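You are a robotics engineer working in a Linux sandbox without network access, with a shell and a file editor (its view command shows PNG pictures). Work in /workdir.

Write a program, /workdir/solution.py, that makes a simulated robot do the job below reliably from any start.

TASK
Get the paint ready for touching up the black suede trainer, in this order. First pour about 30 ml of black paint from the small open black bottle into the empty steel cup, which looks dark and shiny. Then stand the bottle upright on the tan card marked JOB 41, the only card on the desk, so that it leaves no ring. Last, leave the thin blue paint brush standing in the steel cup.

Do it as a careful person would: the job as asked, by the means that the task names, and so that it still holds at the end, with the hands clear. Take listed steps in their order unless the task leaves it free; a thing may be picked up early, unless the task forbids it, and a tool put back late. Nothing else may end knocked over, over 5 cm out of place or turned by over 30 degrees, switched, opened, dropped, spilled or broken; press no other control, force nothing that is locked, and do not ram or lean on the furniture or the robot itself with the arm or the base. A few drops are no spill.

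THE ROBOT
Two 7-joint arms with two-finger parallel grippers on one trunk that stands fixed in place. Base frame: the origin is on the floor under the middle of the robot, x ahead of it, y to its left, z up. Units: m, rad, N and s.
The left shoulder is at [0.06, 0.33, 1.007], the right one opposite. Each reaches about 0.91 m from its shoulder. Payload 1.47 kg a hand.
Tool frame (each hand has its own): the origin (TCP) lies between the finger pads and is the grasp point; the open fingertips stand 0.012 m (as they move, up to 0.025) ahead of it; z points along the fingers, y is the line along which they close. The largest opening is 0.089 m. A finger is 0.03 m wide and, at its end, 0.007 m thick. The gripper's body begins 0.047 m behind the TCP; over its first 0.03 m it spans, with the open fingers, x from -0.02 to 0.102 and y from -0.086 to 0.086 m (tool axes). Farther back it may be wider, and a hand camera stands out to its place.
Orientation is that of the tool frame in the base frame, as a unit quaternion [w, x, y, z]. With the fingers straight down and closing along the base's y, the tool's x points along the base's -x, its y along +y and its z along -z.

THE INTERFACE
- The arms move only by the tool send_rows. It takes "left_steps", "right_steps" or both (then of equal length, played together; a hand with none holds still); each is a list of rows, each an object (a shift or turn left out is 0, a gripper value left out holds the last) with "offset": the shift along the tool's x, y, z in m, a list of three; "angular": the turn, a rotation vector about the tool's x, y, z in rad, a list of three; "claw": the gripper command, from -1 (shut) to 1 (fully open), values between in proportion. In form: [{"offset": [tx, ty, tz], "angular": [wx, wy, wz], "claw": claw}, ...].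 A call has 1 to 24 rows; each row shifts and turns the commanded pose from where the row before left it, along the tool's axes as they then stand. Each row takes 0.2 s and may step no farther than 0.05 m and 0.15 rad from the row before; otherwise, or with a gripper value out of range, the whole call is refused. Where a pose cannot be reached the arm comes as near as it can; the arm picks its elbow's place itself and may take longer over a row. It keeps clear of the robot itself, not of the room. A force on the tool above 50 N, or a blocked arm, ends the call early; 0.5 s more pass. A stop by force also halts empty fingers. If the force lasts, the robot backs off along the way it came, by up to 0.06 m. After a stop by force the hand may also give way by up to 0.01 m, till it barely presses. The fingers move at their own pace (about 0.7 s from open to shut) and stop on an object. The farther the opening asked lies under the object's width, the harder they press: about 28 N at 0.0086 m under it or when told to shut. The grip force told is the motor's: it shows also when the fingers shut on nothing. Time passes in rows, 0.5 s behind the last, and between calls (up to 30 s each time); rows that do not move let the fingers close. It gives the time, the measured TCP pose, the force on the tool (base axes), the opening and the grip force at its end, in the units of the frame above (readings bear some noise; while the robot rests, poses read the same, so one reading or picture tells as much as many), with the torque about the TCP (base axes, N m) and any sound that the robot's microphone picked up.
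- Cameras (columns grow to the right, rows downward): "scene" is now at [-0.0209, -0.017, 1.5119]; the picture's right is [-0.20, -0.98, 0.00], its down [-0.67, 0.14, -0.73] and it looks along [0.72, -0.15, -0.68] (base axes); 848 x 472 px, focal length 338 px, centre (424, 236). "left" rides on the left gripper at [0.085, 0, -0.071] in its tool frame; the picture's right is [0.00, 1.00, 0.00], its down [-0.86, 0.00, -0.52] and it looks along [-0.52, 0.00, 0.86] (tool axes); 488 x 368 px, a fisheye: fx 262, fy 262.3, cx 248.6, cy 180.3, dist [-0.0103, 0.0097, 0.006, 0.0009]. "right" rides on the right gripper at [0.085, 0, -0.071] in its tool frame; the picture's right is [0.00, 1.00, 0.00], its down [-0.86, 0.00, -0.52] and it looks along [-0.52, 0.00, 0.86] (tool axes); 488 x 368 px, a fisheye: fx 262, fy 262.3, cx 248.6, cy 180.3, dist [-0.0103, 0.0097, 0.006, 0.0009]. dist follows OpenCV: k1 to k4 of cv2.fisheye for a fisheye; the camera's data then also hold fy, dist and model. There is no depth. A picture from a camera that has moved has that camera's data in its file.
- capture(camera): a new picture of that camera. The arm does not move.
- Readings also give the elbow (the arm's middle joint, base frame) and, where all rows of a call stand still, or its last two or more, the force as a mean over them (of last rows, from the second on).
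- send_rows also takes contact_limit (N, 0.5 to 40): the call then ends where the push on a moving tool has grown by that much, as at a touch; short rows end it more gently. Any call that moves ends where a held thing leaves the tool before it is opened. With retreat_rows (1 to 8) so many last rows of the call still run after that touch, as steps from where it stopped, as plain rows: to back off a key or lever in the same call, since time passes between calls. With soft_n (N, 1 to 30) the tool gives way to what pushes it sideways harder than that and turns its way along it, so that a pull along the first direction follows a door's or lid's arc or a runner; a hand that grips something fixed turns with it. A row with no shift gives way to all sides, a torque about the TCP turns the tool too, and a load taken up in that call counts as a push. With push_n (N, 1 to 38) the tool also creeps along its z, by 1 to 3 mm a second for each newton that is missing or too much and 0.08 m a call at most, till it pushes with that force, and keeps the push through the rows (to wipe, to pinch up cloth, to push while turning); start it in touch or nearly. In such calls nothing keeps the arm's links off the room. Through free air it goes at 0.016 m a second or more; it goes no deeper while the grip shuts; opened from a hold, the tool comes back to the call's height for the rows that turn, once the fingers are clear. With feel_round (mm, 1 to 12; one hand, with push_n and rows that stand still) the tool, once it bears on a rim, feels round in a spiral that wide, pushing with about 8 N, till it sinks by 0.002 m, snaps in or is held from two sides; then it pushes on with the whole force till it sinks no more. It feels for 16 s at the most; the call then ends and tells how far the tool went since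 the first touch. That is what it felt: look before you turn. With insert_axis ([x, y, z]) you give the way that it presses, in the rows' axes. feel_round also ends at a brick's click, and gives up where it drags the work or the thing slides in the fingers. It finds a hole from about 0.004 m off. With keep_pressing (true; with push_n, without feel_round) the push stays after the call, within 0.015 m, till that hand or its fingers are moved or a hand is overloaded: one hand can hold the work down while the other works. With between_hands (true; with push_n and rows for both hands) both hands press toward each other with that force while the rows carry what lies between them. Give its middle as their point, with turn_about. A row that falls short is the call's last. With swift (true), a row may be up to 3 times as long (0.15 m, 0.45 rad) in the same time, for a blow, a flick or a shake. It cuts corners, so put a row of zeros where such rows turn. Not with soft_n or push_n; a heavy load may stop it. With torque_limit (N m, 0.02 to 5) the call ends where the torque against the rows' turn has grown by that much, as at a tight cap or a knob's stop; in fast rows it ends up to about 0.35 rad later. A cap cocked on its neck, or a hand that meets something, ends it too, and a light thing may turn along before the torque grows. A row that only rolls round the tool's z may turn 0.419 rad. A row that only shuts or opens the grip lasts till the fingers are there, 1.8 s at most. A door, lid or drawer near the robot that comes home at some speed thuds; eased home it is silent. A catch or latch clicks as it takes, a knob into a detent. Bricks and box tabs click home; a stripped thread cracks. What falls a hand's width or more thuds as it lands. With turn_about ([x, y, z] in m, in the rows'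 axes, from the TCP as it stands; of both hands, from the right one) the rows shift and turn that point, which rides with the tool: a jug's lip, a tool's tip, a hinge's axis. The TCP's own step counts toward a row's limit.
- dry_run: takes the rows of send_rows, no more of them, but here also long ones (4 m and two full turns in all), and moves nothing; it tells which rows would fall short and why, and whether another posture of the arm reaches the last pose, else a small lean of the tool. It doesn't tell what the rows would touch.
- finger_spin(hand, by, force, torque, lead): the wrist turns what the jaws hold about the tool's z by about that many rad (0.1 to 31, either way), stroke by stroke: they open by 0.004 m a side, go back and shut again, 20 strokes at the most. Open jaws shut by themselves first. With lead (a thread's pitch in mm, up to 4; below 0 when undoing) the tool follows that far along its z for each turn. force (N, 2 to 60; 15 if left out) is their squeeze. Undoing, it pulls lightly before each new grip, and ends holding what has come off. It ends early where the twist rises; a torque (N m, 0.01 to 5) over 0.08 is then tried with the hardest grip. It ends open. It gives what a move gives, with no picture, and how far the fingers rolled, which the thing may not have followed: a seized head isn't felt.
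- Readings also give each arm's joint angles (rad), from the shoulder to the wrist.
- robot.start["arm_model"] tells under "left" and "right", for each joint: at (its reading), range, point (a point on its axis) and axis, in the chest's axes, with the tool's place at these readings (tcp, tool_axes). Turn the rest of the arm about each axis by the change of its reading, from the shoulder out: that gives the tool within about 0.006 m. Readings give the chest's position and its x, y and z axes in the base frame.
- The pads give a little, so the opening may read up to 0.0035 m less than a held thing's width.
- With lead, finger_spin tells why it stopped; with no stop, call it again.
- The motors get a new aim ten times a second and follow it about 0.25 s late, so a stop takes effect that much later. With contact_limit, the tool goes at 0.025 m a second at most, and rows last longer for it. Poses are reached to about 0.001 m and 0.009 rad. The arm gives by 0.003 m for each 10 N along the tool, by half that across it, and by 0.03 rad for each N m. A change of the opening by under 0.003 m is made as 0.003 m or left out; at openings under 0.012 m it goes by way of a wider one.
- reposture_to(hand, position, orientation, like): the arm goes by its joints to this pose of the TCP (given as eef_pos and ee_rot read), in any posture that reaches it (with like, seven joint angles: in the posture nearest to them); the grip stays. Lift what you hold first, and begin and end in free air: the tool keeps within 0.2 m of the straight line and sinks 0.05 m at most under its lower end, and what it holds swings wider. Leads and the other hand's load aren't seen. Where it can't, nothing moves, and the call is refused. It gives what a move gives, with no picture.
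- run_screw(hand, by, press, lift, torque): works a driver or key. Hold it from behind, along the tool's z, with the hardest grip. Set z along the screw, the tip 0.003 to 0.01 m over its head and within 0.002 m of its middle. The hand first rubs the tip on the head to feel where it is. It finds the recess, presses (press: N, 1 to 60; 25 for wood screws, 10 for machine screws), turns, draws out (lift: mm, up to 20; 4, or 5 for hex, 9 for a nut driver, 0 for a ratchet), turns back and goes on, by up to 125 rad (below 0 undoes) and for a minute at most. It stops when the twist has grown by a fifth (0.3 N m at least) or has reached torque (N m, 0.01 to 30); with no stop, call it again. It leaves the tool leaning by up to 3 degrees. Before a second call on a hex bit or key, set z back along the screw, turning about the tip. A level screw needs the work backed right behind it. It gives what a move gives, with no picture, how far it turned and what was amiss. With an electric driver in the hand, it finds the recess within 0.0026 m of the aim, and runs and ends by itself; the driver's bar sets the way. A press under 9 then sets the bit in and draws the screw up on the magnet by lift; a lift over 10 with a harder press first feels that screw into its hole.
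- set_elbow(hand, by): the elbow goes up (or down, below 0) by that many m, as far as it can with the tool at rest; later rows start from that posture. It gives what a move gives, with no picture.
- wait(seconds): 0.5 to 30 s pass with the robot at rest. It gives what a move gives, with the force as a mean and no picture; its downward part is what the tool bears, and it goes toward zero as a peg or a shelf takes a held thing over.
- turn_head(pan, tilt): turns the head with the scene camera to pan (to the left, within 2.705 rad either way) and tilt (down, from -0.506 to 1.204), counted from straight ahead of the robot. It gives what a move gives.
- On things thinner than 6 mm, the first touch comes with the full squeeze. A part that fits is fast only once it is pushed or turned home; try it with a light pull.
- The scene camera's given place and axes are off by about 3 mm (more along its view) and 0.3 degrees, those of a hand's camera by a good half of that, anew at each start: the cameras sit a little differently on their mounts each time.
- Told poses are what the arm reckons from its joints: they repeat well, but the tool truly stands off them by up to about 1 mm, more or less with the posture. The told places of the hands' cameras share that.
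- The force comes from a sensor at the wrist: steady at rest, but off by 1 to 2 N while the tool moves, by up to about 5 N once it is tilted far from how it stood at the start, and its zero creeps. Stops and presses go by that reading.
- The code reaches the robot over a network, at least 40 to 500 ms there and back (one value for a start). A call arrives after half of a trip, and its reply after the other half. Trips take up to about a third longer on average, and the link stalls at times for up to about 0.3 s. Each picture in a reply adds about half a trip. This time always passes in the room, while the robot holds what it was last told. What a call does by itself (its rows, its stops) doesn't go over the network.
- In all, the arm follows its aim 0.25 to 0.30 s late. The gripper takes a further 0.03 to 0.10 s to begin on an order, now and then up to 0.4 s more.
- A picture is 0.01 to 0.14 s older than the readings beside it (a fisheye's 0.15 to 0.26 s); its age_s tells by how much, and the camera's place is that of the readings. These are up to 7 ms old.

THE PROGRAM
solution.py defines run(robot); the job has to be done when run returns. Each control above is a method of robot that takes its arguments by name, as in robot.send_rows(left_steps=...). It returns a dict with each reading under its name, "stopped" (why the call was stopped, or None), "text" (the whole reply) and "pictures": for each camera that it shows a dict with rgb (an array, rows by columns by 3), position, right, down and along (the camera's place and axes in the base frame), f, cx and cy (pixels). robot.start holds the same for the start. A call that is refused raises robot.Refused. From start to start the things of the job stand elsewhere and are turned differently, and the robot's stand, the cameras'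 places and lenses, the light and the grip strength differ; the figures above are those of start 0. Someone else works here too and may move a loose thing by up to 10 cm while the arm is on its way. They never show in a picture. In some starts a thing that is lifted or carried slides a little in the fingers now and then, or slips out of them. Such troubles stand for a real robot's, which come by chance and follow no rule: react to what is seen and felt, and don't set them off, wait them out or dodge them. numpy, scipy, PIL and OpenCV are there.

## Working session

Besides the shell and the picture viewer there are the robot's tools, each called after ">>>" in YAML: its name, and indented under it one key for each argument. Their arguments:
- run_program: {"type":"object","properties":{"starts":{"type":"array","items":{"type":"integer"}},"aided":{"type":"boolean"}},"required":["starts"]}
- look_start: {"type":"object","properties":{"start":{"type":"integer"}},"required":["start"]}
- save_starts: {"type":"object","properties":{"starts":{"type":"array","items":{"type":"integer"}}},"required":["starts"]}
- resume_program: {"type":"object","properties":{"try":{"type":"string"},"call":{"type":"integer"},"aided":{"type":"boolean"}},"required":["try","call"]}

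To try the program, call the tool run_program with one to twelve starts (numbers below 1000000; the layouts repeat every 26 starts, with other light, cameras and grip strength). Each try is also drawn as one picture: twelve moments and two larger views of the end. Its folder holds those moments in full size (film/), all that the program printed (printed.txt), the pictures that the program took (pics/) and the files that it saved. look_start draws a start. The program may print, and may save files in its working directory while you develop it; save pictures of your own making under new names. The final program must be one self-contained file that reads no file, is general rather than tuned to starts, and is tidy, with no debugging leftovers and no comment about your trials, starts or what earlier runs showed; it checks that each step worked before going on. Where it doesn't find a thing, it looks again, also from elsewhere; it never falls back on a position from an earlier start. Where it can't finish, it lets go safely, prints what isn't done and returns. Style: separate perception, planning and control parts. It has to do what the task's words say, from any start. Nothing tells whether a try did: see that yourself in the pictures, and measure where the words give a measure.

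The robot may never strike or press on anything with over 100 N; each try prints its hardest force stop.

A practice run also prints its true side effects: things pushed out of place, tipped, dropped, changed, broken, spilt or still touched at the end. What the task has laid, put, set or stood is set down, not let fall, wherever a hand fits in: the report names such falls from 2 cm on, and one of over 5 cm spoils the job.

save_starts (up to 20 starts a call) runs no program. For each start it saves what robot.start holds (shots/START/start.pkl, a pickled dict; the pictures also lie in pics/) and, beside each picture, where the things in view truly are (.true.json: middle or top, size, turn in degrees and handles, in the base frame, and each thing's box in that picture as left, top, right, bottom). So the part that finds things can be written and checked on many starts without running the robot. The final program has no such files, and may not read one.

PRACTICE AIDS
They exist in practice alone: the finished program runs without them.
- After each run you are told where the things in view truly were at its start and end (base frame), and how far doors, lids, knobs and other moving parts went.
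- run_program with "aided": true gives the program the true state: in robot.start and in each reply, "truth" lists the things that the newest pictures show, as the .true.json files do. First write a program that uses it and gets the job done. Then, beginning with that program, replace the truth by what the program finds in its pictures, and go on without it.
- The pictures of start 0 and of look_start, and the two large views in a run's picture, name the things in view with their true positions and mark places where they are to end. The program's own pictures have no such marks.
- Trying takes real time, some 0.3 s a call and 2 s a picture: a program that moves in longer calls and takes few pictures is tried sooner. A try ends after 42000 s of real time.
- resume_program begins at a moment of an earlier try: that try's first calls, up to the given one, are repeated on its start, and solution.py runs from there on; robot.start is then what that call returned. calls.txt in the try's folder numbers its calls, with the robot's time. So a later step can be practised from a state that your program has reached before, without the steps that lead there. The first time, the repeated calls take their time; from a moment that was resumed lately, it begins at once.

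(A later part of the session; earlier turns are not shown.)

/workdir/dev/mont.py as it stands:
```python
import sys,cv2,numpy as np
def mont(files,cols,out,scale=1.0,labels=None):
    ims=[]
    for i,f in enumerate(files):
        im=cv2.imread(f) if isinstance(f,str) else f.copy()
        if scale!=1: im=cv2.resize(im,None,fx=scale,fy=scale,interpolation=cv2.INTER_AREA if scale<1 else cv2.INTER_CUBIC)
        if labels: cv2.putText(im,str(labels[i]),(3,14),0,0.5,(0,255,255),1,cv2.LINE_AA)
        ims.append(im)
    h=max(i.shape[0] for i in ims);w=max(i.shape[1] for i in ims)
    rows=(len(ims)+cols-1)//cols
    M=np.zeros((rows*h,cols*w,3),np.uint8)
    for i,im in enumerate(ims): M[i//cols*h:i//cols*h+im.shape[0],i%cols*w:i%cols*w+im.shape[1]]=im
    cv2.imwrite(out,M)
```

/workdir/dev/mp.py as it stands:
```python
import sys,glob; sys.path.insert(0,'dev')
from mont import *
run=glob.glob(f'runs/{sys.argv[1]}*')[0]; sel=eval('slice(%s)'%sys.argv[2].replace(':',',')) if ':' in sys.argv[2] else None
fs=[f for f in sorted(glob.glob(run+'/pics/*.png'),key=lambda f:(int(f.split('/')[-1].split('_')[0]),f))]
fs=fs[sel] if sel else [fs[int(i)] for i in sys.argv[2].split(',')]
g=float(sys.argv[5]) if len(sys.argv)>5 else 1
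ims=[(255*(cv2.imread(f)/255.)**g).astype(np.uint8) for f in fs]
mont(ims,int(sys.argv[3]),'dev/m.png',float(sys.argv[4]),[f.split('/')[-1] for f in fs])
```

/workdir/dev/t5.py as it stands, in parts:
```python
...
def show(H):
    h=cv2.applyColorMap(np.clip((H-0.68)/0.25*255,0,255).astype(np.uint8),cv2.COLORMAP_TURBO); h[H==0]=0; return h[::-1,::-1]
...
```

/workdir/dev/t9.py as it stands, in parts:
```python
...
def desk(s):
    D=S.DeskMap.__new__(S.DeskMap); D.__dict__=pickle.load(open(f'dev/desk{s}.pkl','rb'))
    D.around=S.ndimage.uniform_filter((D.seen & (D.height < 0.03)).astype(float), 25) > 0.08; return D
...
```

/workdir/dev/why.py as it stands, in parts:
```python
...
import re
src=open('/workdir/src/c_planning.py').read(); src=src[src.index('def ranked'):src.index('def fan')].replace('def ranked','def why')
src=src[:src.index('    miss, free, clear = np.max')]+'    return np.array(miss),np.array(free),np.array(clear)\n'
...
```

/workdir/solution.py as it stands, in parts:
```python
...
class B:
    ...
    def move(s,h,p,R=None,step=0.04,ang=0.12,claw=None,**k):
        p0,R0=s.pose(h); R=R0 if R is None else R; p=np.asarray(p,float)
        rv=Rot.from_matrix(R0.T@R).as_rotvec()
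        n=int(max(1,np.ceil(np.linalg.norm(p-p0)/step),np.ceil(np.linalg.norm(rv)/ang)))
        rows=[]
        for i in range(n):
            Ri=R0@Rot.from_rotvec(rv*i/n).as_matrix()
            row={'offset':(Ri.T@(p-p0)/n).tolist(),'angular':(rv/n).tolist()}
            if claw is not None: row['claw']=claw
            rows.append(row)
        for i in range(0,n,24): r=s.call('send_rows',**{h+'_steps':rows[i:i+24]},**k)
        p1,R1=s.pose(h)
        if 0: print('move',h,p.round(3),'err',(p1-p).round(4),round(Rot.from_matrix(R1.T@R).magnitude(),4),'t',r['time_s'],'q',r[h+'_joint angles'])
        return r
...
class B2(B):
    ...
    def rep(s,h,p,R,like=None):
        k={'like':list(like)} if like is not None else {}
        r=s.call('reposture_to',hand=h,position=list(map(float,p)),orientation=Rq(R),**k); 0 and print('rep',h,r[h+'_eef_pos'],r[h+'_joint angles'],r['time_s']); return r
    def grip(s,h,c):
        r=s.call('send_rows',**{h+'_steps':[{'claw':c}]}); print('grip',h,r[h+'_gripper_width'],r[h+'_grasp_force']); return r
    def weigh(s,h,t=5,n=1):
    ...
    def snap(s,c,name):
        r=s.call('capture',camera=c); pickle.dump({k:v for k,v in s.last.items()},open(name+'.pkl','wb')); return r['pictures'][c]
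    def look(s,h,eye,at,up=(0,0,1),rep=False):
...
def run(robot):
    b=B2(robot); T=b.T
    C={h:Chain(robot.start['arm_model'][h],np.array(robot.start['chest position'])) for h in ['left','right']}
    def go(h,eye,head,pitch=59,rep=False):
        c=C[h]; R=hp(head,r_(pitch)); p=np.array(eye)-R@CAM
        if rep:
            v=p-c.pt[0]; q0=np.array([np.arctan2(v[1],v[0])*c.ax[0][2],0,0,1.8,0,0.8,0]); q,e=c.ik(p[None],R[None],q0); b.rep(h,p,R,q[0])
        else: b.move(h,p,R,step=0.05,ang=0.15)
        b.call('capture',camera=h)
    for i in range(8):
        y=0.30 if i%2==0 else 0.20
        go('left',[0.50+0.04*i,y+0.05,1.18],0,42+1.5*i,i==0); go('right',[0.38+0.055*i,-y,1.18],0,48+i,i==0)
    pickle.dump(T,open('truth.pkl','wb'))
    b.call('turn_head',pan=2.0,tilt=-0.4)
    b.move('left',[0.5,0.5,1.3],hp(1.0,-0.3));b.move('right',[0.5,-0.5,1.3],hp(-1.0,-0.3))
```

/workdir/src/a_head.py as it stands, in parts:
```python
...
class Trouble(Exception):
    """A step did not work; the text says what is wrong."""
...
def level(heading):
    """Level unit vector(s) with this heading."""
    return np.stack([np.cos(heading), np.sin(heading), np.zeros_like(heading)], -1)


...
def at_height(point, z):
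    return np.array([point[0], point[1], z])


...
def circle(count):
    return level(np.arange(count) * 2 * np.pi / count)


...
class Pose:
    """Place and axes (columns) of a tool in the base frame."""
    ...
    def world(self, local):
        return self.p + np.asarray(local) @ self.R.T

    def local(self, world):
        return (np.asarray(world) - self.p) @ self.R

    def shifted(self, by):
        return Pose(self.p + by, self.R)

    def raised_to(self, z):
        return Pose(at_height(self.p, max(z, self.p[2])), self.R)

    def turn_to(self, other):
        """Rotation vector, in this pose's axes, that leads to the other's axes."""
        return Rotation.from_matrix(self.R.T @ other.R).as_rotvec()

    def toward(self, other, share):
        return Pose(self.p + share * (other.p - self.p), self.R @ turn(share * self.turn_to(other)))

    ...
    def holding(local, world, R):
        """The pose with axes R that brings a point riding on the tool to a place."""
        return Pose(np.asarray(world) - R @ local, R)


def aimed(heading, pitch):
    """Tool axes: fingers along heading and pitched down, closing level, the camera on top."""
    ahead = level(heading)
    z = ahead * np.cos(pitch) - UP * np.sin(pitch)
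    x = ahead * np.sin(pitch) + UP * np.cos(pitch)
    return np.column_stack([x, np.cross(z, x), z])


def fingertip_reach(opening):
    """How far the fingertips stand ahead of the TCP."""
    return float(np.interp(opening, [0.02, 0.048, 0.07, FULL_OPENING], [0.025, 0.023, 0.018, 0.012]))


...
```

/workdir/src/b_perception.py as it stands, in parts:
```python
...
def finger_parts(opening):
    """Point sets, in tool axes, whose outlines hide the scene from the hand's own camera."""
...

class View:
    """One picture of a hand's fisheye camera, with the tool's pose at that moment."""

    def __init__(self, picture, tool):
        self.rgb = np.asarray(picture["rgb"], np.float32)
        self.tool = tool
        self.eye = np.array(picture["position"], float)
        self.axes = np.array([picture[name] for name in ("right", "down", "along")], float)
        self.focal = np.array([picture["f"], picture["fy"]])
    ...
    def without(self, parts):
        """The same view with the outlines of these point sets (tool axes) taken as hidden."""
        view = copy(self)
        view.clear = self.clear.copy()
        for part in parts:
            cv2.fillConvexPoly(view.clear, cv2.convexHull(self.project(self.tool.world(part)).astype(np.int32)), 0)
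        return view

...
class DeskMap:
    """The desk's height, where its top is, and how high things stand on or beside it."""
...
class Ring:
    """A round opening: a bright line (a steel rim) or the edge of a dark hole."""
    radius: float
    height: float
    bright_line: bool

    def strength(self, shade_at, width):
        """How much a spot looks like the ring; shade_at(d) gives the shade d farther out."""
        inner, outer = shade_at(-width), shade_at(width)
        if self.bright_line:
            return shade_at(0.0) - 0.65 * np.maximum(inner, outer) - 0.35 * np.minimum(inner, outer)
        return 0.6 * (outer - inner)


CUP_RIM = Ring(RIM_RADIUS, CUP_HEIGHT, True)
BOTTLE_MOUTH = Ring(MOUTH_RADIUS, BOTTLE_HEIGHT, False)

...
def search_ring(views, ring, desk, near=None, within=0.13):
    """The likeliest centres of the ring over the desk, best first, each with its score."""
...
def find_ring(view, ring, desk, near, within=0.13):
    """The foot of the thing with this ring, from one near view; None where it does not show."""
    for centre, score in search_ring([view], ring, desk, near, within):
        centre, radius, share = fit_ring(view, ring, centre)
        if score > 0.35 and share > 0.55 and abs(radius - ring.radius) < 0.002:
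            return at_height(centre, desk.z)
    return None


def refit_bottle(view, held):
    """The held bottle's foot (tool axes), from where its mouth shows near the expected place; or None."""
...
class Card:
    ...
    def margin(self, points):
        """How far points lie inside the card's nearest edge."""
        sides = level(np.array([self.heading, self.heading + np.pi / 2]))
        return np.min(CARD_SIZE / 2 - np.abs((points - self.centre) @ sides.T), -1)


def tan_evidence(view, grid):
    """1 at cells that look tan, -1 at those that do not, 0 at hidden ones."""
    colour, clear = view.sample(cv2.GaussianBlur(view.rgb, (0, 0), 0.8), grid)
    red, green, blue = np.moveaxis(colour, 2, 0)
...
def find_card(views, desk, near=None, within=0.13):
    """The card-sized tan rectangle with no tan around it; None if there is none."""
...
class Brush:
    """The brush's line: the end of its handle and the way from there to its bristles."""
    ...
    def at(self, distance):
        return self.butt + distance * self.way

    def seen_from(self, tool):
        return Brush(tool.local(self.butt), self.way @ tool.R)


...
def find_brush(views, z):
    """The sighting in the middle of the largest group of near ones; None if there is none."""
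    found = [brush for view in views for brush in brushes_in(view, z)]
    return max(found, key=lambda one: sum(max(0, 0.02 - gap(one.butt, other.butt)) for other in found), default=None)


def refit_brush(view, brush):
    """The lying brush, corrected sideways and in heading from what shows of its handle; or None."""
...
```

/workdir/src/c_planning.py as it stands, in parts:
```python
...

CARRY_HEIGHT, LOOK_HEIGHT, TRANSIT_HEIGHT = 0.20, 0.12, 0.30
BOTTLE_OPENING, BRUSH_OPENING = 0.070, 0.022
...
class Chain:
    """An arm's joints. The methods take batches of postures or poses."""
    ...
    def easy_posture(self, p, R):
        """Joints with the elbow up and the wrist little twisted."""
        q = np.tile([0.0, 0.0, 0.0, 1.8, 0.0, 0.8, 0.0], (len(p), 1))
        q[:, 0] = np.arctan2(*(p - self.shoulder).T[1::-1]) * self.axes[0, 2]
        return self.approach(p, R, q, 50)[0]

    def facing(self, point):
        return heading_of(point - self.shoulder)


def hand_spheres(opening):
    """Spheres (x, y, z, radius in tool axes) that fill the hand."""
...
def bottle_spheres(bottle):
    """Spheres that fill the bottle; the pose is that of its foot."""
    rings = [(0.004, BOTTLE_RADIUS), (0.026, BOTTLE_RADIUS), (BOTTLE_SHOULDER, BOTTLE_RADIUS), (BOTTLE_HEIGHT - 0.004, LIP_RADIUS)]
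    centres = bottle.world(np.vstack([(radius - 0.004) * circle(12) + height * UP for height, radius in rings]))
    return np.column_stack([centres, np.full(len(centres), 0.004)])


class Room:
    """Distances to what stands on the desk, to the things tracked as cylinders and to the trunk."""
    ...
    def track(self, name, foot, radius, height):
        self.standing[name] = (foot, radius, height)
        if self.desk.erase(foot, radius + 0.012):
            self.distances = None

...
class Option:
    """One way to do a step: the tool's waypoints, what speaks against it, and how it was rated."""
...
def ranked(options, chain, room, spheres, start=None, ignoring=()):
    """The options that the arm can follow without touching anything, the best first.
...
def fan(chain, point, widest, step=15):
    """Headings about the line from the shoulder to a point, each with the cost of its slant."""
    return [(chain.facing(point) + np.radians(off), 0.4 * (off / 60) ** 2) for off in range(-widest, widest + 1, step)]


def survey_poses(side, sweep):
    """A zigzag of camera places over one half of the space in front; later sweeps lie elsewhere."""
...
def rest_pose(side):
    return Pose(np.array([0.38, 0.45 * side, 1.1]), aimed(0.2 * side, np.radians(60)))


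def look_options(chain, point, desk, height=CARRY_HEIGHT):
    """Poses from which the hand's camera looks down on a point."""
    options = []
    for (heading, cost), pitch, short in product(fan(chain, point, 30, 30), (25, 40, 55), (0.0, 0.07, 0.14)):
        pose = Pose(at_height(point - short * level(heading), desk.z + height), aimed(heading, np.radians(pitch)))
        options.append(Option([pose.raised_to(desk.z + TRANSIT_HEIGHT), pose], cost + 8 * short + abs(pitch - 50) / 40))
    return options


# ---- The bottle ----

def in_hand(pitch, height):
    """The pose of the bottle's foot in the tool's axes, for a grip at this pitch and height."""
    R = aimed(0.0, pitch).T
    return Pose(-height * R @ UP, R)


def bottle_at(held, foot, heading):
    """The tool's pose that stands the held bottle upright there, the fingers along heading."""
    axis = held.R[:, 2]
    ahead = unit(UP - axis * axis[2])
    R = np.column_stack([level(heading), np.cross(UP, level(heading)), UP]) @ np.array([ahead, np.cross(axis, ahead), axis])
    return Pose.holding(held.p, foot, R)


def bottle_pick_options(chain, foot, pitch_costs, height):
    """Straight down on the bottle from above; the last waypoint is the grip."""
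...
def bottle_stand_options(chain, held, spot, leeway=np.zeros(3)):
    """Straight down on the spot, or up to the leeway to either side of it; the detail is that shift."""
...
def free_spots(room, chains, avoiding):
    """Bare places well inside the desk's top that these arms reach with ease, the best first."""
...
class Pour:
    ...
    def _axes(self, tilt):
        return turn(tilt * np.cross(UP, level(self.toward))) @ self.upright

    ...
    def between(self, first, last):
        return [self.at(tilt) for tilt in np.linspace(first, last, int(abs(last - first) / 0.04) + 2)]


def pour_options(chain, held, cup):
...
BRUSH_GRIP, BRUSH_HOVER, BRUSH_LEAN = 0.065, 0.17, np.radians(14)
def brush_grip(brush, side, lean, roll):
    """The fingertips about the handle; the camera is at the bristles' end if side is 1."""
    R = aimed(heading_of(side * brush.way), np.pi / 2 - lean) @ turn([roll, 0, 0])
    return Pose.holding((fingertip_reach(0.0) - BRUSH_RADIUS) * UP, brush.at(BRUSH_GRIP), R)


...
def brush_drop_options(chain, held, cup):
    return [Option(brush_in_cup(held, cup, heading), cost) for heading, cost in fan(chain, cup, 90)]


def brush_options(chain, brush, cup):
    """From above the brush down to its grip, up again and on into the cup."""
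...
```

```bash
cd /workdir && python3 - <<'E'
p='/workdir/src/b_perception.py'; s=open(p).read()
s=s.replace('''        if score > 0.35 and share > 0.55 and abs(radius - ring.radius) < 0.002:''','''        if score + share > ring.sure and abs(radius - ring.radius) < 0.0016:''')
s=s.replace('''    bright_line: bool
''','''    bright_line: bool
    sure: float
''').replace("CUP_HEIGHT, True)","CUP_HEIGHT, True, 1.05)").replace("BOTTLE_HEIGHT, False)","BOTTLE_HEIGHT, False, 1.3)")
open(p,'w').write(s)
E
cat > src/d_control.py <<'E'
# ======================================================================================
# Control: one hand
# ======================================================================================

FREE, CARRY, GENTLE, FEELING = (0.04, 0.12), (0.022, 0.08), (0.01, 0.05), (0.0015, 0.02)


class Slipped(Trouble):
    """What the hand held has left it."""


def paced(poses, pace):
    """The path cut into calls, each a list of poses one row apart, eased at both ends.

    pace is the longest shift and turn of a row."""
    lengths = [max(np.linalg.norm(b.p - a.p) / pace[0], np.linalg.norm(a.turn_to(b)) / pace[1], 1e-6)
               for a, b in zip(poses, poses[1:])]
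    marks = np.concatenate([[0], np.cumsum(lengths)])
    calls = int(np.ceil(marks[-1] / 20))
    rows = int(np.ceil(marks[-1] / calls)) + 3
    weights = np.minimum(np.minimum(np.arange(rows) + 1, rows - np.arange(rows)), 4)
    for call in range(calls):
        along = np.interp((call + np.cumsum(weights) / weights.sum()) * marks[-1] / calls, marks, np.arange(len(marks)))
        legs = np.minimum(along.astype(int), len(lengths) - 1)
        yield [poses[leg].toward(poses[leg + 1], at - leg) for leg, at in zip(legs, along)]


def rows_between(poses):
    return [{"offset": a.local(b.p).tolist(), "angular": a.turn_to(b).tolist()} for a, b in zip(poses, poses[1:])]


class Hand:
    """One arm with its gripper and camera. Both hands share the newest readings."""

    def __init__(self, robot, name, readings):
        self.robot, self.name, self.readings = robot, name, readings
        self.chain = Chain(readings["arm_model"][name], np.array(readings["chest position"]))
        self.load_width = None

    def _reading(self, what):
        return np.array(self.readings[f"{self.name}_{what}"], float)

    @property
    def pose(self):
        return Pose(self._reading("eef_pos"), Rotation.from_quat(np.roll(self._reading("ee_rot"), -1)).as_matrix())

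    @property
    def state(self):
        return self.pose, self._reading("joint angles")

    @property
    def width(self):
        return float(self._reading("gripper_width"))

    def _call(self, control, **arguments):
        try:
            reply = getattr(self.robot, control)(**arguments)
        except self.robot.Refused as refusal:
            raise Trouble(f"the robot refused {control}: {refusal}") from None
        self.readings.update(reply)
        return reply

    def _send(self, rows, **options):
        return self._call("send_rows", **{f"{self.name}_steps": rows}, **options)["stopped"]

    def _check_load(self):
        if self.load_width is not None and self.width < 0.5 * self.load_width:
            self.load_width = None
            raise Slipped(f"the {self.name} hand lost what it held")

    def can_follow(self, poses):
        reply = self.robot.dry_run(**{f"{self.name}_steps": rows_between([self.pose] + poses)})
        return not reply.get(f"{self.name} hand would fall short")

    def travel(self, poses, pace, touch=None):
        """Go through the poses; with touch (N), end at a contact and tell whether there was one."""
        for leg in paced([self.pose] + poses, pace):
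            stopped = self._send(rows_between([self.pose] + leg), **({"contact_limit": touch} if touch else {}))
            if stopped and self.load_width is not None:
                self.wait(0.8)
            self._check_load()
            if stopped and touch:
                return True
            if stopped:
                raise Trouble(f"the {self.name} hand was stopped: {stopped}")
        if np.linalg.norm(self.pose.p - poses[-1].p) > 0.01:
            raise Trouble(f"the {self.name} hand fell short of its aim")
        return False

    def reposture(self, pose):
        """Swing the empty hand through free air to a pose, in an easy posture."""
        self._call("reposture_to", hand=self.name, position=pose.p.tolist(),
                   orientation=np.roll(Rotation.from_matrix(pose.R).as_quat(), 1).tolist(),
                   like=self.chain.easy_posture(pose.p[None], pose.R[None])[0].tolist())

    def open_to(self, opening):
        self.load_width = None
        self._send([{"claw": min(2 * opening / FULL_OPENING - 1, 1.0)}])

    def grip(self, narrowest, widest):
        """Shut the fingers; tells whether they stopped on something that wide."""
        self._send([{"claw": -1.0}])
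        self.load_width = self.width if narrowest < self.width < widest else None
        return self.load_width is not None

    def wait(self, seconds):
        self._call("wait", seconds=seconds)
        self._check_load()

    def look(self):
        return View(self._call("capture", camera=self.name)["pictures"][self.name], self.pose)

    def look_past_fingers(self, *others):
        return self.look().without(finger_parts(self.width) + list(others))


# ======================================================================================
# Control: the job
# ======================================================================================

TRIES = 4
GRIP_HEIGHT = 0.042
FETCH_PITCHES = {np.radians(pitch): abs(pitch - 47) / 30 for pitch in (33, 40, 47, 54, 61)}
POUR_PITCHES = {np.radians(pitch): abs(pitch - 45) / 10 for pitch in (35, 40, 45, 50)}


class Job:
    def __init__(self, robot):
        readings = dict(robot.start)
        self.hands = [Hand(robot, name, readings) for name in SIDES]
        self.desk = self.room = self.card = self.brush = None
        self.bottle = self.cup = None
        self.holder = self.held = None
        self.used = False

    # ---- Shared moves ----

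    def plan(self, hand, options, opening, load=None, ignoring=()):
        """The best option that the arm confirms it can follow from where it stands."""
        spheres = hand_spheres(opening) if load is None else np.vstack([hand_spheres(opening), load])
        for option in ranked(options, hand.chain, self.room, spheres, hand.state, ignoring)[:6]:
            if hand.can_follow(option.poses):
                return option
        raise Trouble(f"the {hand.name} hand has no clear way")

    def rest(self, hand):
        """Take the empty hand up and out of the way."""
        home = rest_pose(SIDES[hand.name])
        if np.linalg.norm(hand.pose.p - home.p) > 0.02:
            up = hand.pose.raised_to(self.desk.z + 0.24)
            back = Pose(at_height(hand.chain.shoulder + 0.42 * level(hand.chain.facing(up.p)), home.p[2]), up.R)
            hand.travel([up], FREE)
            hand.travel([back], FREE)
            hand.reposture(home)

    def nearest_hand(self, *points):
        return min(self.hands, key=lambda hand: max(gap(hand.chain.shoulder, point) for point in points))

    def views_around(self, hand, point):
        """Pictures of a place, each from somewhere else."""
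        load = None if self.held is None else bottle_spheres(self.held)
        options = look_options(hand.chain, point, self.desk, holding=load is not None)
        for _ in range(TRIES):
            option = self.plan(hand, options, hand.width, load, ["bottle"] if self.held else [])
            hand.travel(option.poses, CARRY if self.held else FREE)
            yield hand.look_past_fingers(*([] if load is None else [bottle_outline(self.held)]))
            options = [other for other in options if gap(other.poses[-1].p, option.poses[-1].p) > 0.04]

    def locate(self, hand, ring, near, name):
        for view in self.views_around(hand, near):
            foot = find_ring(view, ring, self.desk, near)
            if foot is not None:
                return foot
        raise Trouble(f"the {name} was not found")

    def note_bottle(self, foot):
        self.bottle = foot
        self.room.track("bottle", foot, BOTTLE_RADIUS, BOTTLE_HEIGHT)

    def note_cup(self, foot):
        self.cup = foot
        self.room.track("cup", foot, CUP_RADIUS, CUP_HEIGHT)

    # ---- Finding everything ----

    def survey(self):
        views = []
        for sweep in range(3):
            for hand in self.hands:
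                poses = survey_poses(SIDES[hand.name], sweep)
                hand.reposture(poses[0])
                views.append(hand.look_past_fingers())
                for pose in poses[1:]:
                    hand.travel([pose], FREE)
                    views.append(hand.look_past_fingers())
                hand.travel([rest_pose(SIDES[hand.name])], FREE)
            self.desk = DeskMap(views)
            self.room = Room(self.desk)
            self.card, self.brush = find_card(views, self.desk), find_brush(views, self.desk.z + 0.01)
            bottles, cups = (search_ring(views, ring, self.desk) for ring in (BOTTLE_MOUTH, CUP_RIM))
            found = {"card": self.card, "brush": self.brush,
                     "bottle": bottles and bottles[0][1] > 0.5, "cup": cups and cups[0][1] > 0.35}
            if all(found.values()):
                self.note_bottle(at_height(bottles[0][0], self.desk.z))
                self.note_cup(at_height(cups[0][0], self.desk.z))
                return
        raise Trouble("not found: " + ", ".join(name for name, thing in found.items() if not thing))

    # ---- Moving the bottle ----

    def pick_bottle(self, hand, pitch_costs):
        """Take the bottle from above and lift it clear of the desk."""
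        hand.open_to(BOTTLE_OPENING)
        for _ in range(TRIES):
            options = bottle_pick_options(hand.chain, self.bottle, pitch_costs, GRIP_HEIGHT)
            above, grip = self.plan(hand, options, BOTTLE_OPENING, ignoring=["bottle"]).poses
            hand.travel([above], FREE)
            hand.travel([grip.raised_to(self.desk.z + LOOK_HEIGHT)], CARRY)
            foot = find_ring(hand.look_past_fingers(), BOTTLE_MOUTH, self.desk, self.bottle)
            if foot is None or gap(foot, self.bottle) > 0.015:
                hand.travel([above], FREE)
                self.note_bottle(self.locate(hand, BOTTLE_MOUTH, self.bottle, "bottle") if foot is None else foot)
                continue
            self.note_bottle(foot)
            grip = Pose(foot + GRIP_HEIGHT * UP, grip.R)
            hand.travel([grip.raised_to(self.desk.z + LOOK_HEIGHT - 0.01)], GENTLE)
            if not hand.travel([grip], GENTLE, touch=4.0):
                expected = Pose(hand.pose.local(foot), hand.pose.R.T)
                if refit_bottle(hand.look(), expected) is not None and hand.grip(0.042, 0.052):
                    self.holder, self.held = hand, refit_bottle(hand.look(), expected) or expected
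                    hand.travel([grip.shifted(0.015 * UP)], FEELING)
                    hand.travel([grip.raised_to(self.desk.z + CARRY_HEIGHT)], GENTLE)
                    return
                hand.open_to(BOTTLE_OPENING)
            hand.travel([hand.pose.raised_to(above.p[2])], CARRY)
        raise Trouble("the bottle could not be gripped")

    def check_grip(self):
        """See how the bottle sits in the fingers now."""
        self.held = refit_bottle(self.holder.look(), self.held) or self.held

    def lower_bottle(self, down):
        """Stand the bottle on what lies under it, by touch, and take the hand up."""
        hand = self.holder
        hand.travel([down.shifted(0.015 * UP)], GENTLE)
        if not hand.travel([down.shifted(-0.015 * UP)], FEELING, touch=2.5):
            raise Trouble("the bottle found nothing to stand on")
        self.note_bottle(at_height(hand.pose.world(self.held.p), self.desk.z))
        hand.open_to(BOTTLE_OPENING)
        self.holder = self.held = None
        hand.travel([hand.pose.raised_to(self.desk.z + LOOK_HEIGHT)], GENTLE)

    def plan_to_stand(self, spot, leeway=np.zeros(3)):
        options = bottle_stand_options(self.holder.chain, self.held, spot, leeway)
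        return self.plan(self.holder, options, self.holder.width, bottle_spheres(self.held), ["bottle"])

    def pour_pitches(self, hand):
        """The grip's pitches from which this hand can both pour and reach the card, with their costs."""
        costs = {}
        for pitch, cost in POUR_PITCHES.items():
            held = in_hand(pitch, GRIP_HEIGHT)
            spheres = np.vstack([hand_spheres(2 * BOTTLE_RADIUS), bottle_spheres(held)])
            steps = [(pour_options(hand.chain, held, self.cup), ["bottle", "cup"]),
                     (bottle_stand_options(hand.chain, held, self.card.centre, self.card.leeway()), ["bottle"])]
            bests = [ranked(options, hand.chain, self.room, spheres, None, ignoring) for options, ignoring in steps]
            costs[pitch] = cost - sum(0.5 * best[0].score if best else -3.0 for best in bests)
        return costs

    def pass_bottle(self, giver, taker):
        """Stand the bottle where the other hand can take it."""
        self.pick_bottle(giver, FETCH_PITCHES)
        spheres = np.vstack([hand_spheres(BOTTLE_OPENING), bottle_spheres(self.held)])
        rated = []
        for spot in islice(free_spots(self.room, [giver.chain, taker.chain], [(self.card.centre, 0.06)]), 8):
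            putting = ranked(bottle_stand_options(giver.chain, self.held, spot), giver.chain, self.room, spheres,
                             giver.state, ["bottle"])
            taking = ranked(bottle_pick_options(taker.chain, spot, POUR_PITCHES, GRIP_HEIGHT), taker.chain, self.room,
                            hand_spheres(BOTTLE_OPENING), None, ["bottle"])
            if putting and taking:
                rated.append((min(putting[0].score, taking[0].score) - 0.15 * len(rated), spot))
        if not rated:
            raise Trouble("there is no free spot that both hands reach")
        above, down = self.plan_to_stand(max(rated, key=lambda entry: entry[0])[1]).poses
        giver.travel([above], CARRY)
        self.check_grip()
        self.lower_bottle(down)
        self.rest(giver)

    def hold_bottle(self):
        """Get the bottle into the hand that reaches the cup and the card."""
        pourer = self.nearest_hand(self.cup, self.card.centre)
        if self.holder is not pourer:
            fetcher = self.nearest_hand(self.bottle)
            if fetcher is not pourer and gap(pourer.chain.shoulder, self.bottle) > 0.65:
                self.pass_bottle(fetcher, pourer)
            self.pick_bottle(pourer, self.pour_pitches(pourer))
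        return pourer

    # ---- The three steps ----

    def pour(self):
        raise NotImplementedError

    def stand_on_card(self):
        hand = self.hold_bottle()
        for _ in range(TRIES):
            cards = (find_card([view], self.desk, self.card.centre) for view in self.views_around(hand, self.card.centre))
            card = next(filter(None, cards), None)
            if card is None:
                raise Trouble("the card was not found")
            self.card = card
            self.check_grip()
            above, down = self.plan_to_stand(card.centre, card.leeway()).poses
            hand.travel([above], CARRY)
            hand.travel([down.shifted(0.04 * UP)], GENTLE)
            card = find_card([hand.look_past_fingers(bottle_outline(self.held))], self.desk, card.centre)
            if card is not None and card.margin(down.world(self.held.p)) > BOTTLE_RADIUS + 0.002:
                self.lower_bottle(down)
                foot = find_ring(hand.look_past_fingers(), BOTTLE_MOUTH, self.desk, self.bottle)
                if foot is None or card.margin(foot) < BOTTLE_RADIUS - 0.003:
                    raise Trouble("the bottle is not seen standing on the card")
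                self.rest(hand)
                return
            hand.travel([above], CARRY)
        raise Trouble("the card did not stay in place")

    def pick_brush(self):
        """Pinch the brush's handle with the hand that can take it on to the cup."""
        def rating(hand):
            options = ranked(brush_options(hand.chain, self.brush, self.cup), hand.chain, self.room,
                             hand_spheres(BRUSH_OPENING), hand.state)
            return options[0].score if options else -np.inf

        hand = max(self.hands, key=rating)
        for _ in range(TRIES):
            sightings = (find_brush([view], self.brush.butt[2]) for view in self.views_around(hand, self.brush.at(0.09)))
            brush = next(filter(None, sightings), None)
            if brush is None:
                raise Trouble("the brush was not found")
            self.brush = brush
            option = self.plan(hand, brush_options(hand.chain, brush, self.cup), BRUSH_OPENING)
            hand.travel(option.poses[:2], FREE)
            hand.open_to(0.04)
            hand.travel([option.poses[2].shifted(0.04 * UP)], CARRY)
            brush = refit_brush(hand.look_past_fingers(), brush)
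            if brush is not None:
                grip = brush_grip(brush, *option.detail)
                hand.open_to(BRUSH_OPENING)
                hand.travel([grip.shifted(0.03 * UP), grip.shifted(0.012 * UP)], GENTLE)
                hand.travel([grip.shifted(-0.012 * UP)], FEELING, touch=1.5)
                hand.travel([hand.pose.shifted(0.0005 * UP)], FEELING)
                grip = hand.pose
                if hand.grip(0.0015, 0.011):
                    hand.travel([grip.shifted(0.02 * UP)], GENTLE)
                    hand.travel([option.poses[3]], CARRY)
                    way = brush.seen_from(grip).way * [1, 0, 1]
                    return hand, Brush((fingertip_reach(0.0) - BRUSH_RADIUS) * UP - BRUSH_GRIP * way, way)
                hand.open_to(BRUSH_OPENING)
            hand.travel([option.poses[1]], CARRY)
        raise Trouble("the brush could not be gripped")

    def stand_brush(self):
        hand, held = self.pick_brush()
        poses = self.plan(hand, brush_drop_options(hand.chain, held, self.cup), hand.width).poses
        hand.travel(poses[:1], CARRY)
        hand.travel(poses[1:2], CARRY)
        hand.travel(poses[2:], GENTLE, touch=2.0)
        hand.open_to(0.03)
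        hand.travel([hand.pose.shifted(0.06 * (0.3 * UP - hand.pose.R[:, 2]))], GENTLE)
        hand.travel([hand.pose.raised_to(self.desk.z + TRANSIT_HEIGHT)], CARRY)
        self.rest(hand)


def run(robot):
    job = Job(robot)
    try:
        job.survey()
        job.pour()
        job.stand_on_card()
        job.stand_brush()
    except Trouble as trouble:
        print("Not done:", trouble)
E
python3 - <<'E'
p='/workdir/src/c_planning.py'; s=open(p).read()
a=s.index('def look_options('); b=s.index('# ---- The bottle')
s=s[:a]+'''def look_options(chain, point, desk, holding):
    """Poses from which the hand's camera looks down on a point; past the bottle, if it is holding that."""
    options = []
    shorts = (0.12, 0.17, 0.22, 0.07) if holding else (0.05, 0.12, 0.0, 0.19)
    for (heading, cost), (rank, short) in product(fan(chain, point, 40, 20), enumerate(shorts)):
        for R in [bottle_at(holding, point, heading).R] if holding else [aimed(heading, pitch) for pitch in (0.9, 0.6)]:
            pose = Pose(at_height(point - short * level(heading), desk.z + CARRY_HEIGHT), R)
            options.append(Option([pose] if holding else [pose.raised_to(desk.z + TRANSIT_HEIGHT), pose], cost + 0.5 * rank))
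    return options


'''+s[b:]
s=s.replace("CARRY_HEIGHT, LOOK_HEIGHT, TRANSIT_HEIGHT = 0.20, 0.12, 0.30","CARRY_HEIGHT, LOOK_HEIGHT, TRANSIT_HEIGHT = 0.20, 0.13, 0.28")
open(p,'w').write(s)
p='/workdir/src/d_control.py'; s=open(p).read()
s=s.replace("holding=load is not None)","self.held)")
open(p,'w').write(s)
p='/workdir/src/b_perception.py'; s=open(p).read()
s=s.replace('''class View:''','''def bottle_outline(foot):
    """Points around a bottle whose foot has this pose."""
    rings = ((0.0, BOTTLE_RADIUS), (BOTTLE_SHOULDER + 0.008, BOTTLE_RADIUS), (BOTTLE_HEIGHT, LIP_RADIUS))
    return foot.world(np.vstack([(radius + 0.0015) * circle(20) + height * UP for height, radius in rings]))


class View:''')
s=s.replace('''        return np.min(CARD_SIZE / 2 - np.abs((points - self.centre) @ sides.T), -1)
''','''        return np.min(CARD_SIZE / 2 - np.abs((points - self.centre) @ sides.T), -1)

    def leeway(self):
        """How far along the card the bottle may stand from its middle."""
        return (CARD_SIZE[0] / 2 - BOTTLE_RADIUS - 0.012) * level(self.heading)
''')
open(p,'w').write(s)
E
cat > dev/trace.py <<'E'
# ---- development only ----
import pickle, traceback, json
LOG=open('log.txt','w')
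def log(*a): print(*a,file=LOG,flush=True)
np.set_printoptions(precision=4,suppress=True,linewidth=200)
NV=[0]; TAG=['']
_call=Hand._call
def call(self,control,**k):
    r=_call(self,control,**k)
    if control!='capture':
        log(f"{r['time_s']:.1f} {self.name[0]} {control} p{self.pose.p} w{self.width:.4f} F{r.get(self.name+'_mean force') or r[self.name+'_wrist_force']} q{np.round(self.state[1],2)}",r['stopped'] or '', *[v for k,v in r.items() if 'sound' in k or 'heard' in k])
        if r['stopped'] and 'as was asked' not in r['stopped']: log('   TEXT',r['text'][:700])
    return r
Hand._call=call
_look=Hand.look
def look(self):
    v=_look(self); import inspect
    who=[f.function for f in inspect.stack()[1:5] if not f.function.startswith(('look','<'))][0]
    NV[0]+=1; t=self.readings.get('truth') or []
    log(f'  VIEW {NV[0]+2} {self.name} {who} {TAG[0]}',*[f"{x['name']}{x['centre']}t{x.get('tilt')}" for x in t if x['name'] in('black paint bottle','steel cup','paint brush') and who!='survey'])
    META.append(dict(n=NV[0]+2,hand=self.name,who=who,tag=TAG[0],width=self.width,truth=t,t=self.readings['time_s'],held=None if JOB[0].held is None else (JOB[0].held.p,JOB[0].held.R),cup=JOB[0].cup,z=JOB[0].desk and JOB[0].desk.z))
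    return v
META=[]; JOB=[None]
Hand.look=look
_can=Hand.can_follow
def can(self,poses):
    r=self.robot.dry_run(**{f"{self.name}_steps": rows_between([self.pose] + poses)}); ok=_can(self,poses) if 0 else not r.get(f"{self.name} hand would fall short")
    log('  DRY',ok,{k:v for k,v in r.items() if k not in('text','pictures','truth')} if not ok or NV[0]<19 else ''); return ok
Hand.can_follow=can
def wrap(name,show):
    f=globals()[name]
    def g(*a,**k):
        r=f(*a,**k); log('  ',name,show(r,*a) if r is not None else None); return r
    globals()[name]=g
wrap('find_ring',lambda r,*a:r); wrap('find_card',lambda r,*a:r); wrap('find_brush',lambda r,*a:r); wrap('refit_brush',lambda r,*a:r)
wrap('refit_bottle',lambda r,v,h,*a:(r.p@r.R*1000).round(1))
wrap('ranked',lambda r,*a:(len(r),len(a[0]),round(float(r[0].score),2) if r else None))
_init=Job.__init__
def init(self,robot): _init(self,robot); JOB[0]=self
Job.__init__=init
_ti=Trouble.__init__
def ti(self,*a): _ti(self,*a); log('TROUBLE',*a,[f.name for f in traceback.extract_stack()[-6:-1]])
Trouble.__init__=ti
_run=run
def run(robot):
    try: _run(robot)
    finally:
        pickle.dump(META,open('meta.pkl','wb'))
        if JOB[0].desk: pickle.dump({k:(v.astype(np.float32) if getattr(v,'dtype',0)==float and v.ndim else v) for k,v in JOB[0].desk.__dict__.items()},open('desk.pkl','wb'))
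E
cat > dev/pourdata.py <<'E'
def pour(self):
    hand=self.hold_bottle()
    self.note_cup(self.locate(hand,CUP_RIM,self.cup,'cup')); self.check_grip()
    option=self.plan(hand,pour_options(hand.chain,self.held,self.cup),hand.width,bottle_spheres(self.held),['bottle','cup']); P=option.detail
    log('POUR',np.degrees([P.heading,P.toward-P.heading]),P.rises)
    hand.travel(option.poses[:1],CARRY)
    def eye_over(tilt,off,rise):
        R=P._axes(np.radians(tilt)); return Pose.holding(CAMERA_AT,self.cup+(CUP_HEIGHT+rise)*UP+off*level(P.heading),R)
    def measure(tag):
        hand.travel([eye_over(40,0.0,0.15)],GENTLE); hand.wait(3); TAG[0]=tag+' over'; hand.look()
        hand.travel([eye_over(25,-0.025,0.165)],GENTLE); hand.wait(3); TAG[0]=tag+' near'; hand.look()
        hand.travel([eye_over(0,-0.065,0.175)],GENTLE); hand.wait(1); TAG[0]=tag+' up1'; hand.look(); hand.wait(5); TAG[0]=tag+' up6'; hand.look(); TAG[0]=''
    measure('0')
    for a in [68,76,82]:
        hand.travel([P.at(np.radians(30))]+P.between(np.radians(35),np.radians(55)),GENTLE); hand.wait(1); hand.wait(2)
        hand.travel(P.between(np.radians(55),np.radians(a)),(0.004,0.015)); hand.wait(2); TAG[0]=f'{a} t2'; hand.look(); hand.wait(4); TAG[0]=f'{a} t6'; hand.look()
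        hand.travel(P.between(np.radians(a),np.radians(55)),(0.006,0.03)); hand.wait(0.5); hand.wait(2)
        hand.travel(P.between(np.radians(55),np.radians(40)),GENTLE)
        measure(str(a))
    hand.travel([hand.pose.raised_to(self.desk.z+CARRY_HEIGHT)],GENTLE)
Job.pour=pour
E
cat > dev/build.sh <<'E'
#!/bin/bash
cd /workdir; python3 - "$@" <<'P'
import glob,sys
parts=[open(f).read().strip('\n') for f in sorted(glob.glob('src/*.py'))]+[open(f'dev/{a}.py').read() for a in sys.argv[1:]]
open('solution.py','w').write('\n\n\n'.join(parts)+'\n')
P
python3 -m py_compile solution.py && rm -rf __pycache__; wc -l solution.py
E
chmod +x dev/build.sh; dev/build.sh trace pourdata
```

```text
1312 solution.py
```

>>> run_program:
  starts: [0]
  aided: true

```text
start 0: the program ran to its end; ended at 178 s after 102 calls; force stops 0; side effects: none; picture: runs/009_start0/film.png
truly, at the start (base frame, m): black paint bottle middle [0.544, 0.384, 0.737], turned 101.0 degrees; steel cup middle [0.73, -0.335, 0.746], turned 158.0 degrees; job board middle [0.826, -0.113, 0.701], turned 148.0 degrees; paint brush middle [0.558, 0.117, 0.712], turned 131.0 degrees; suede trainer middle [0.569, -0.075, 0.756], turned 125.0 degrees; black paint cap middle [0.49, 0.215, 0.709], turned 15.0 degrees
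truly, at the end (base frame, m): black paint bottle middle [0.492, -0.192, 0.737], turned 65.0 degrees; steel cup middle [0.73, -0.335, 0.746], turned 158.0 degrees; job board middle [0.826, -0.113, 0.701], turned 148.0 degrees; paint brush middle [0.558, 0.117, 0.712], turned 131.0 degrees; suede trainer middle [0.569, -0.075, 0.756], turned 125.0 degrees; sauce cap middle [0.697, 0.386, 0.902], turned -78.0 degrees; ticket button middle [0.754, 0.048, 0.801], slid to -0.0 (shut 0.0, open 0.002); phone middle [0.554, 0.135, 0.704], turned 1.0 degrees; ticket printer middle [0.726, 0.078, 0.751], turned 0.0 degrees; lock button middle [0.539, 0.3, 0.714], slid to -0.0 (shut 0.0, open 0.001); unlock button middle [0.532, 0.292, 0.714], slid to -0.0 (shut 0.0, open 0.001); find button middle [0.524, 0.284, 0.714], slid to -0.0 (shut 0.0, open 0.001); empty sachet middle [0.615, 0.136, 0.701], its own corners [[0.6, 0.113, 0.7], [0.63, 0.114, 0.7], [0.629, 0.159, 0.7], [0.599, 0.158, 0.7]], 100% lying open; key remote middle [0.526, 0.288, 0.707], turned 46.0 degrees; sauce bottle middle [0.697, 0.386, 0.804], turned -78.0 degrees
truly, parts that move: brass key turns from -100 (shut) to 100 (open) degrees: -0 at the start, -0 to -0 on the way, -0 at the end; drawer key turns from -100 (shut) to 100 (open) degrees: 0 at the start, 0 to 0 on the way, 0 at the end; padlock key turns from 0 (shut) to 90 (open) degrees: -0 at the start, -0 to -0 on the way, -0 at the end; padlock shackle turns from 0 (shut) to -180 (open) degrees: -183.6 at the start, -183.6 to -183.6 on the way, -183.6 at the end; ticket button slides from 0 (shut) to 2 (open) mm: -0 at the start, -0 to -0 on the way, -0 at the end; unlock button slides from 0 (shut) to 1 (open) mm: -0 at the start, -0 to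 -0 on the way, -0 at the end; find button slides from 0 (shut) to 1 (open) mm: -0 at the start, -0 to -0 on the way, -0 at the end; lock button slides from 0 (shut) to 1 (open) mm: -0 at the start, -0 to -0 on the way, -0 at the end
Not done: the bottle could not be gripped
```

```bash
cd /workdir && grep -v -e ' survey' runs/009_start0/log.txt | sed -n '21,200p' | cut -c1-170 | grep -v '^   ranked' | sed 's/ q\[.*\]//' | head -70; wc -l src/*.py; python3 dev/mp.py 009 21:33 4 0.9 0.6
```

```text
   find_card Card(centre=array([ 0.822 , -0.114 ,  0.7025]), heading=np.float64(0.9948376736367679))
   find_brush Brush(butt=array([0.6198, 0.0484, 0.7105]), way=array([-0.6562,  0.7546,  0.    ]))
70.0 l send_rows p[0.3802 0.4509 1.0995] w0.0699 F[0.22, 0.39, 0.5] 
  DRY True {'stopped': None, 'every row is in reach': ''}
73.6 l send_rows p[0.5458 0.388  0.9799] w0.0699 F[-0.3, 0.2, 0.8] 
76.3 l send_rows p[0.5461 0.387  0.8313] w0.0699 F[-0.1, 0.4, 1.1] 
  VIEW 21 left pick_bottle  black paint bottle[0.544, 0.384, 0.737]t0 steel cup[0.73, -0.335, 0.746]t0 paint brush[0.558, 0.117, 0.712]t22
   find_ring [0.5439 0.3848 0.7005]
78.2 l send_rows p[0.5439 0.3852 0.8208] w0.0699 F[0.1, 0.8, 1.2] 
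82.2 l send_rows p[0.544  0.3853 0.7417] w0.0699 F[0.1, 0.4, 1.3] 
  VIEW 22 left pick_bottle  black paint bottle[0.544, 0.384, 0.737]t0 steel cup[0.73, -0.335, 0.746]t0 paint brush[0.558, 0.117, 0.712]t22
   refit_bottle [ -0.1  -0.8 -39.8]
84.2 l send_rows p[0.5439 0.3854 0.7418] w0.0468 F[0.07, 0.51, 1.32] 
  VIEW 23 left pick_bottle  black paint bottle[0.544, 0.385, 0.737]t0 steel cup[0.73, -0.335, 0.746]t0 paint brush[0.558, 0.117, 0.712]t22
   refit_bottle [  0.2  -0.4 -41.9]
87.9 l send_rows p[0.5441 0.3838 0.7569] w0.0468 F[0.0, 0.6, 0.1] 
92.2 l send_rows p[0.5436 0.3844 0.9009] w0.0468 F[0.0, 0.4, 0.0] 
  DRY True 
98.2 l send_rows p[0.519  0.096  0.8991] w0.0468 F[-0.4, 0.6, 0.3] 
102.3 l send_rows p[ 0.4921 -0.1916  0.9003] w0.0468 F[-1.1, 0.4, -0.1] 
  VIEW 24 left check_grip  black paint bottle[0.492, -0.192, 0.895]t0 steel cup[0.73, -0.335, 0.746]t0 paint brush[0.558, 0.117, 0.712]t22
   refit_bottle [ -0.1  -0.  -41.9]
106.8 l send_rows p[ 0.4924 -0.1914  0.7578] w0.0468 F[-0.6, 0.6, 0.0] 
110.2 l send_rows p[ 0.4926 -0.192   0.7431] w0.0468 F[-0.8, 0.3, -0.2] 
111.8 l send_rows p[ 0.4928 -0.1918  0.7421] w0.0468 F[-0.9, 0.3, 1.1] stopped in row 4 (left hand): the force on the tool ch
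113.2 l wait p[ 0.4921 -0.1913  0.7421] w0.0468 F[-0.64, 0.28, 1.02] 
114.2 l send_rows p[ 0.492  -0.1913  0.742 ] w0.0699 F[-0.81, 0.27, 0.81] 
117.3 l send_rows p[ 0.4918 -0.191   0.8302] w0.0699 F[-0.9, 0.1, 0.8] 
119.2 l send_rows p[ 0.4915 -0.1913  0.9406] w0.0699 F[-0.8, 0.4, 0.9] 
122.1 l send_rows p[0.3267 0.0061 1.0999] w0.0699 F[-0.7, 0.3, 1.1] 
124.6 l reposture_to p[0.3799 0.4501 1.1002] w0.0699 F[0.4, 0.4, 0.5] 
128.3 r send_rows p[ 0.3799 -0.4495  1.0992] w0.0699 F[0.07, 0.16, -0.15] 
  DRY True 
132.5 r send_rows p[ 0.4921 -0.1916  0.9802] w0.0699 F[1.0, 0.3, 0.1] 
135.2 r send_rows p[ 0.4917 -0.1909  0.8301] w0.0699 F[0.1, 0.4, 0.0] 
  VIEW 25 right pick_bottle  black paint bottle[0.492, -0.192, 0.737]t0 steel cup[0.73, -0.335, 0.746]t0 paint brush[0.558, 0.117, 0.712]t22
   find_ring None
137.6 r send_rows p[ 0.4924 -0.1916  0.9813] w0.0699 F[0.0, 0.3, 0.0] 
  DRY True 
140.2 r send_rows p[ 0.4653 -0.2335  0.8996] w0.0699 F[0.3, 0.4, 0.2] 
  VIEW 26 right views_around  black paint bottle[0.492, -0.192, 0.737]t0 steel cup[0.73, -0.335, 0.746]t0 paint brush[0.558, 0.117, 0.712]t22
   find_ring None
  DRY True 
144.1 r send_rows p[ 0.4418 -0.1892  0.9011] w0.0699 F[0.3, -0.3, 0.0] 
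  VIEW 27 right views_around  black paint bottle[0.492, -0.192, 0.737]t0 steel cup[0.73, -0.335, 0.746]t0 paint brush[0.558, 0.117, 0.712]t22
   find_ring None
  DRY True 
147.9 r send_rows p[ 0.4284 -0.2929  0.9006] w0.0699 F[0.2, 0.2, 0.2] 
  VIEW 28 right views_around  black paint bottle[0.492, -0.192, 0.737]t0 steel cup[0.73, -0.335, 0.746]t0 paint brush[0.558, 0.117, 0.712]t22
   find_ring [ 0.4913 -0.192   0.7005]
  DRY True 
150.4 r send_rows p[ 0.4912 -0.1907  0.9801] w0.0699 F[0.3, 0.2, 0.1] 
153.1 r send_rows p[ 0.4911 -0.1927  0.8297] w0.0699 F[0.0, 0.4, -0.2] 
  VIEW 29 right pick_bottle  black paint bottle[0.492, -0.192, 0.737]t0 steel cup[0.73, -0.335, 0.746]t0 paint brush[0.558, 0.117, 0.712]t22
   find_ring None
155.4 r send_rows p[ 0.4913 -0.1916  0.9812] w0.0699 F[0.1, 0.2, -0.1] 
  DRY True 
157.8 r send_rows p[ 0.4646 -0.2341  0.8997] w0.0699 F[0.6, 0.1, 0.1] 
  VIEW 30 right views_around  black paint bottle[0.492, -0.192, 0.737]t0 steel cup[0.73, -0.335, 0.746]t0 paint brush[0.558, 0.117, 0.712]t22
   find_ring [ 0.4902 -0.1926  0.7005]
  DRY True 
160.8 r send_rows p[ 0.4909 -0.1932  0.9813] w0.0699 F[0.5, 0.0, -0.1] 
163.4 r send_rows p[ 0.4896 -0.1931  0.8302] w0.0699 F[0.4, -0.1, 0.0] 
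  VIEW 31 right pick_bottle  black paint bottle[0.492, -0.192, 0.737]t0 steel cup[0.73, -0.335, 0.746]t0 paint brush[0.558, 0.117, 0.712]t22
   find_ring None
165.8 r send_rows p[ 0.4902 -0.1926  0.9806] w0.0699 F[0.2, 0.3, 0.0] 
  DRY True 
168.1 r send_rows p[ 0.4635 -0.234   0.9002] w0.0699 F[0.3, 0.5, 0.1] 
  VIEW 32 right views_around  black paint bottle[0.492, -0.192, 0.737]t0 steel cup[0.73, -0.335, 0.746]t0 paint brush[0.558, 0.117, 0.712]t22
   find_ring [ 0.4901 -0.1927  0.7005]
  115 src/a_head.py
  433 src/b_perception.py
  304 src/c_planning.py
  382 src/d_control.py
 1234 total
```

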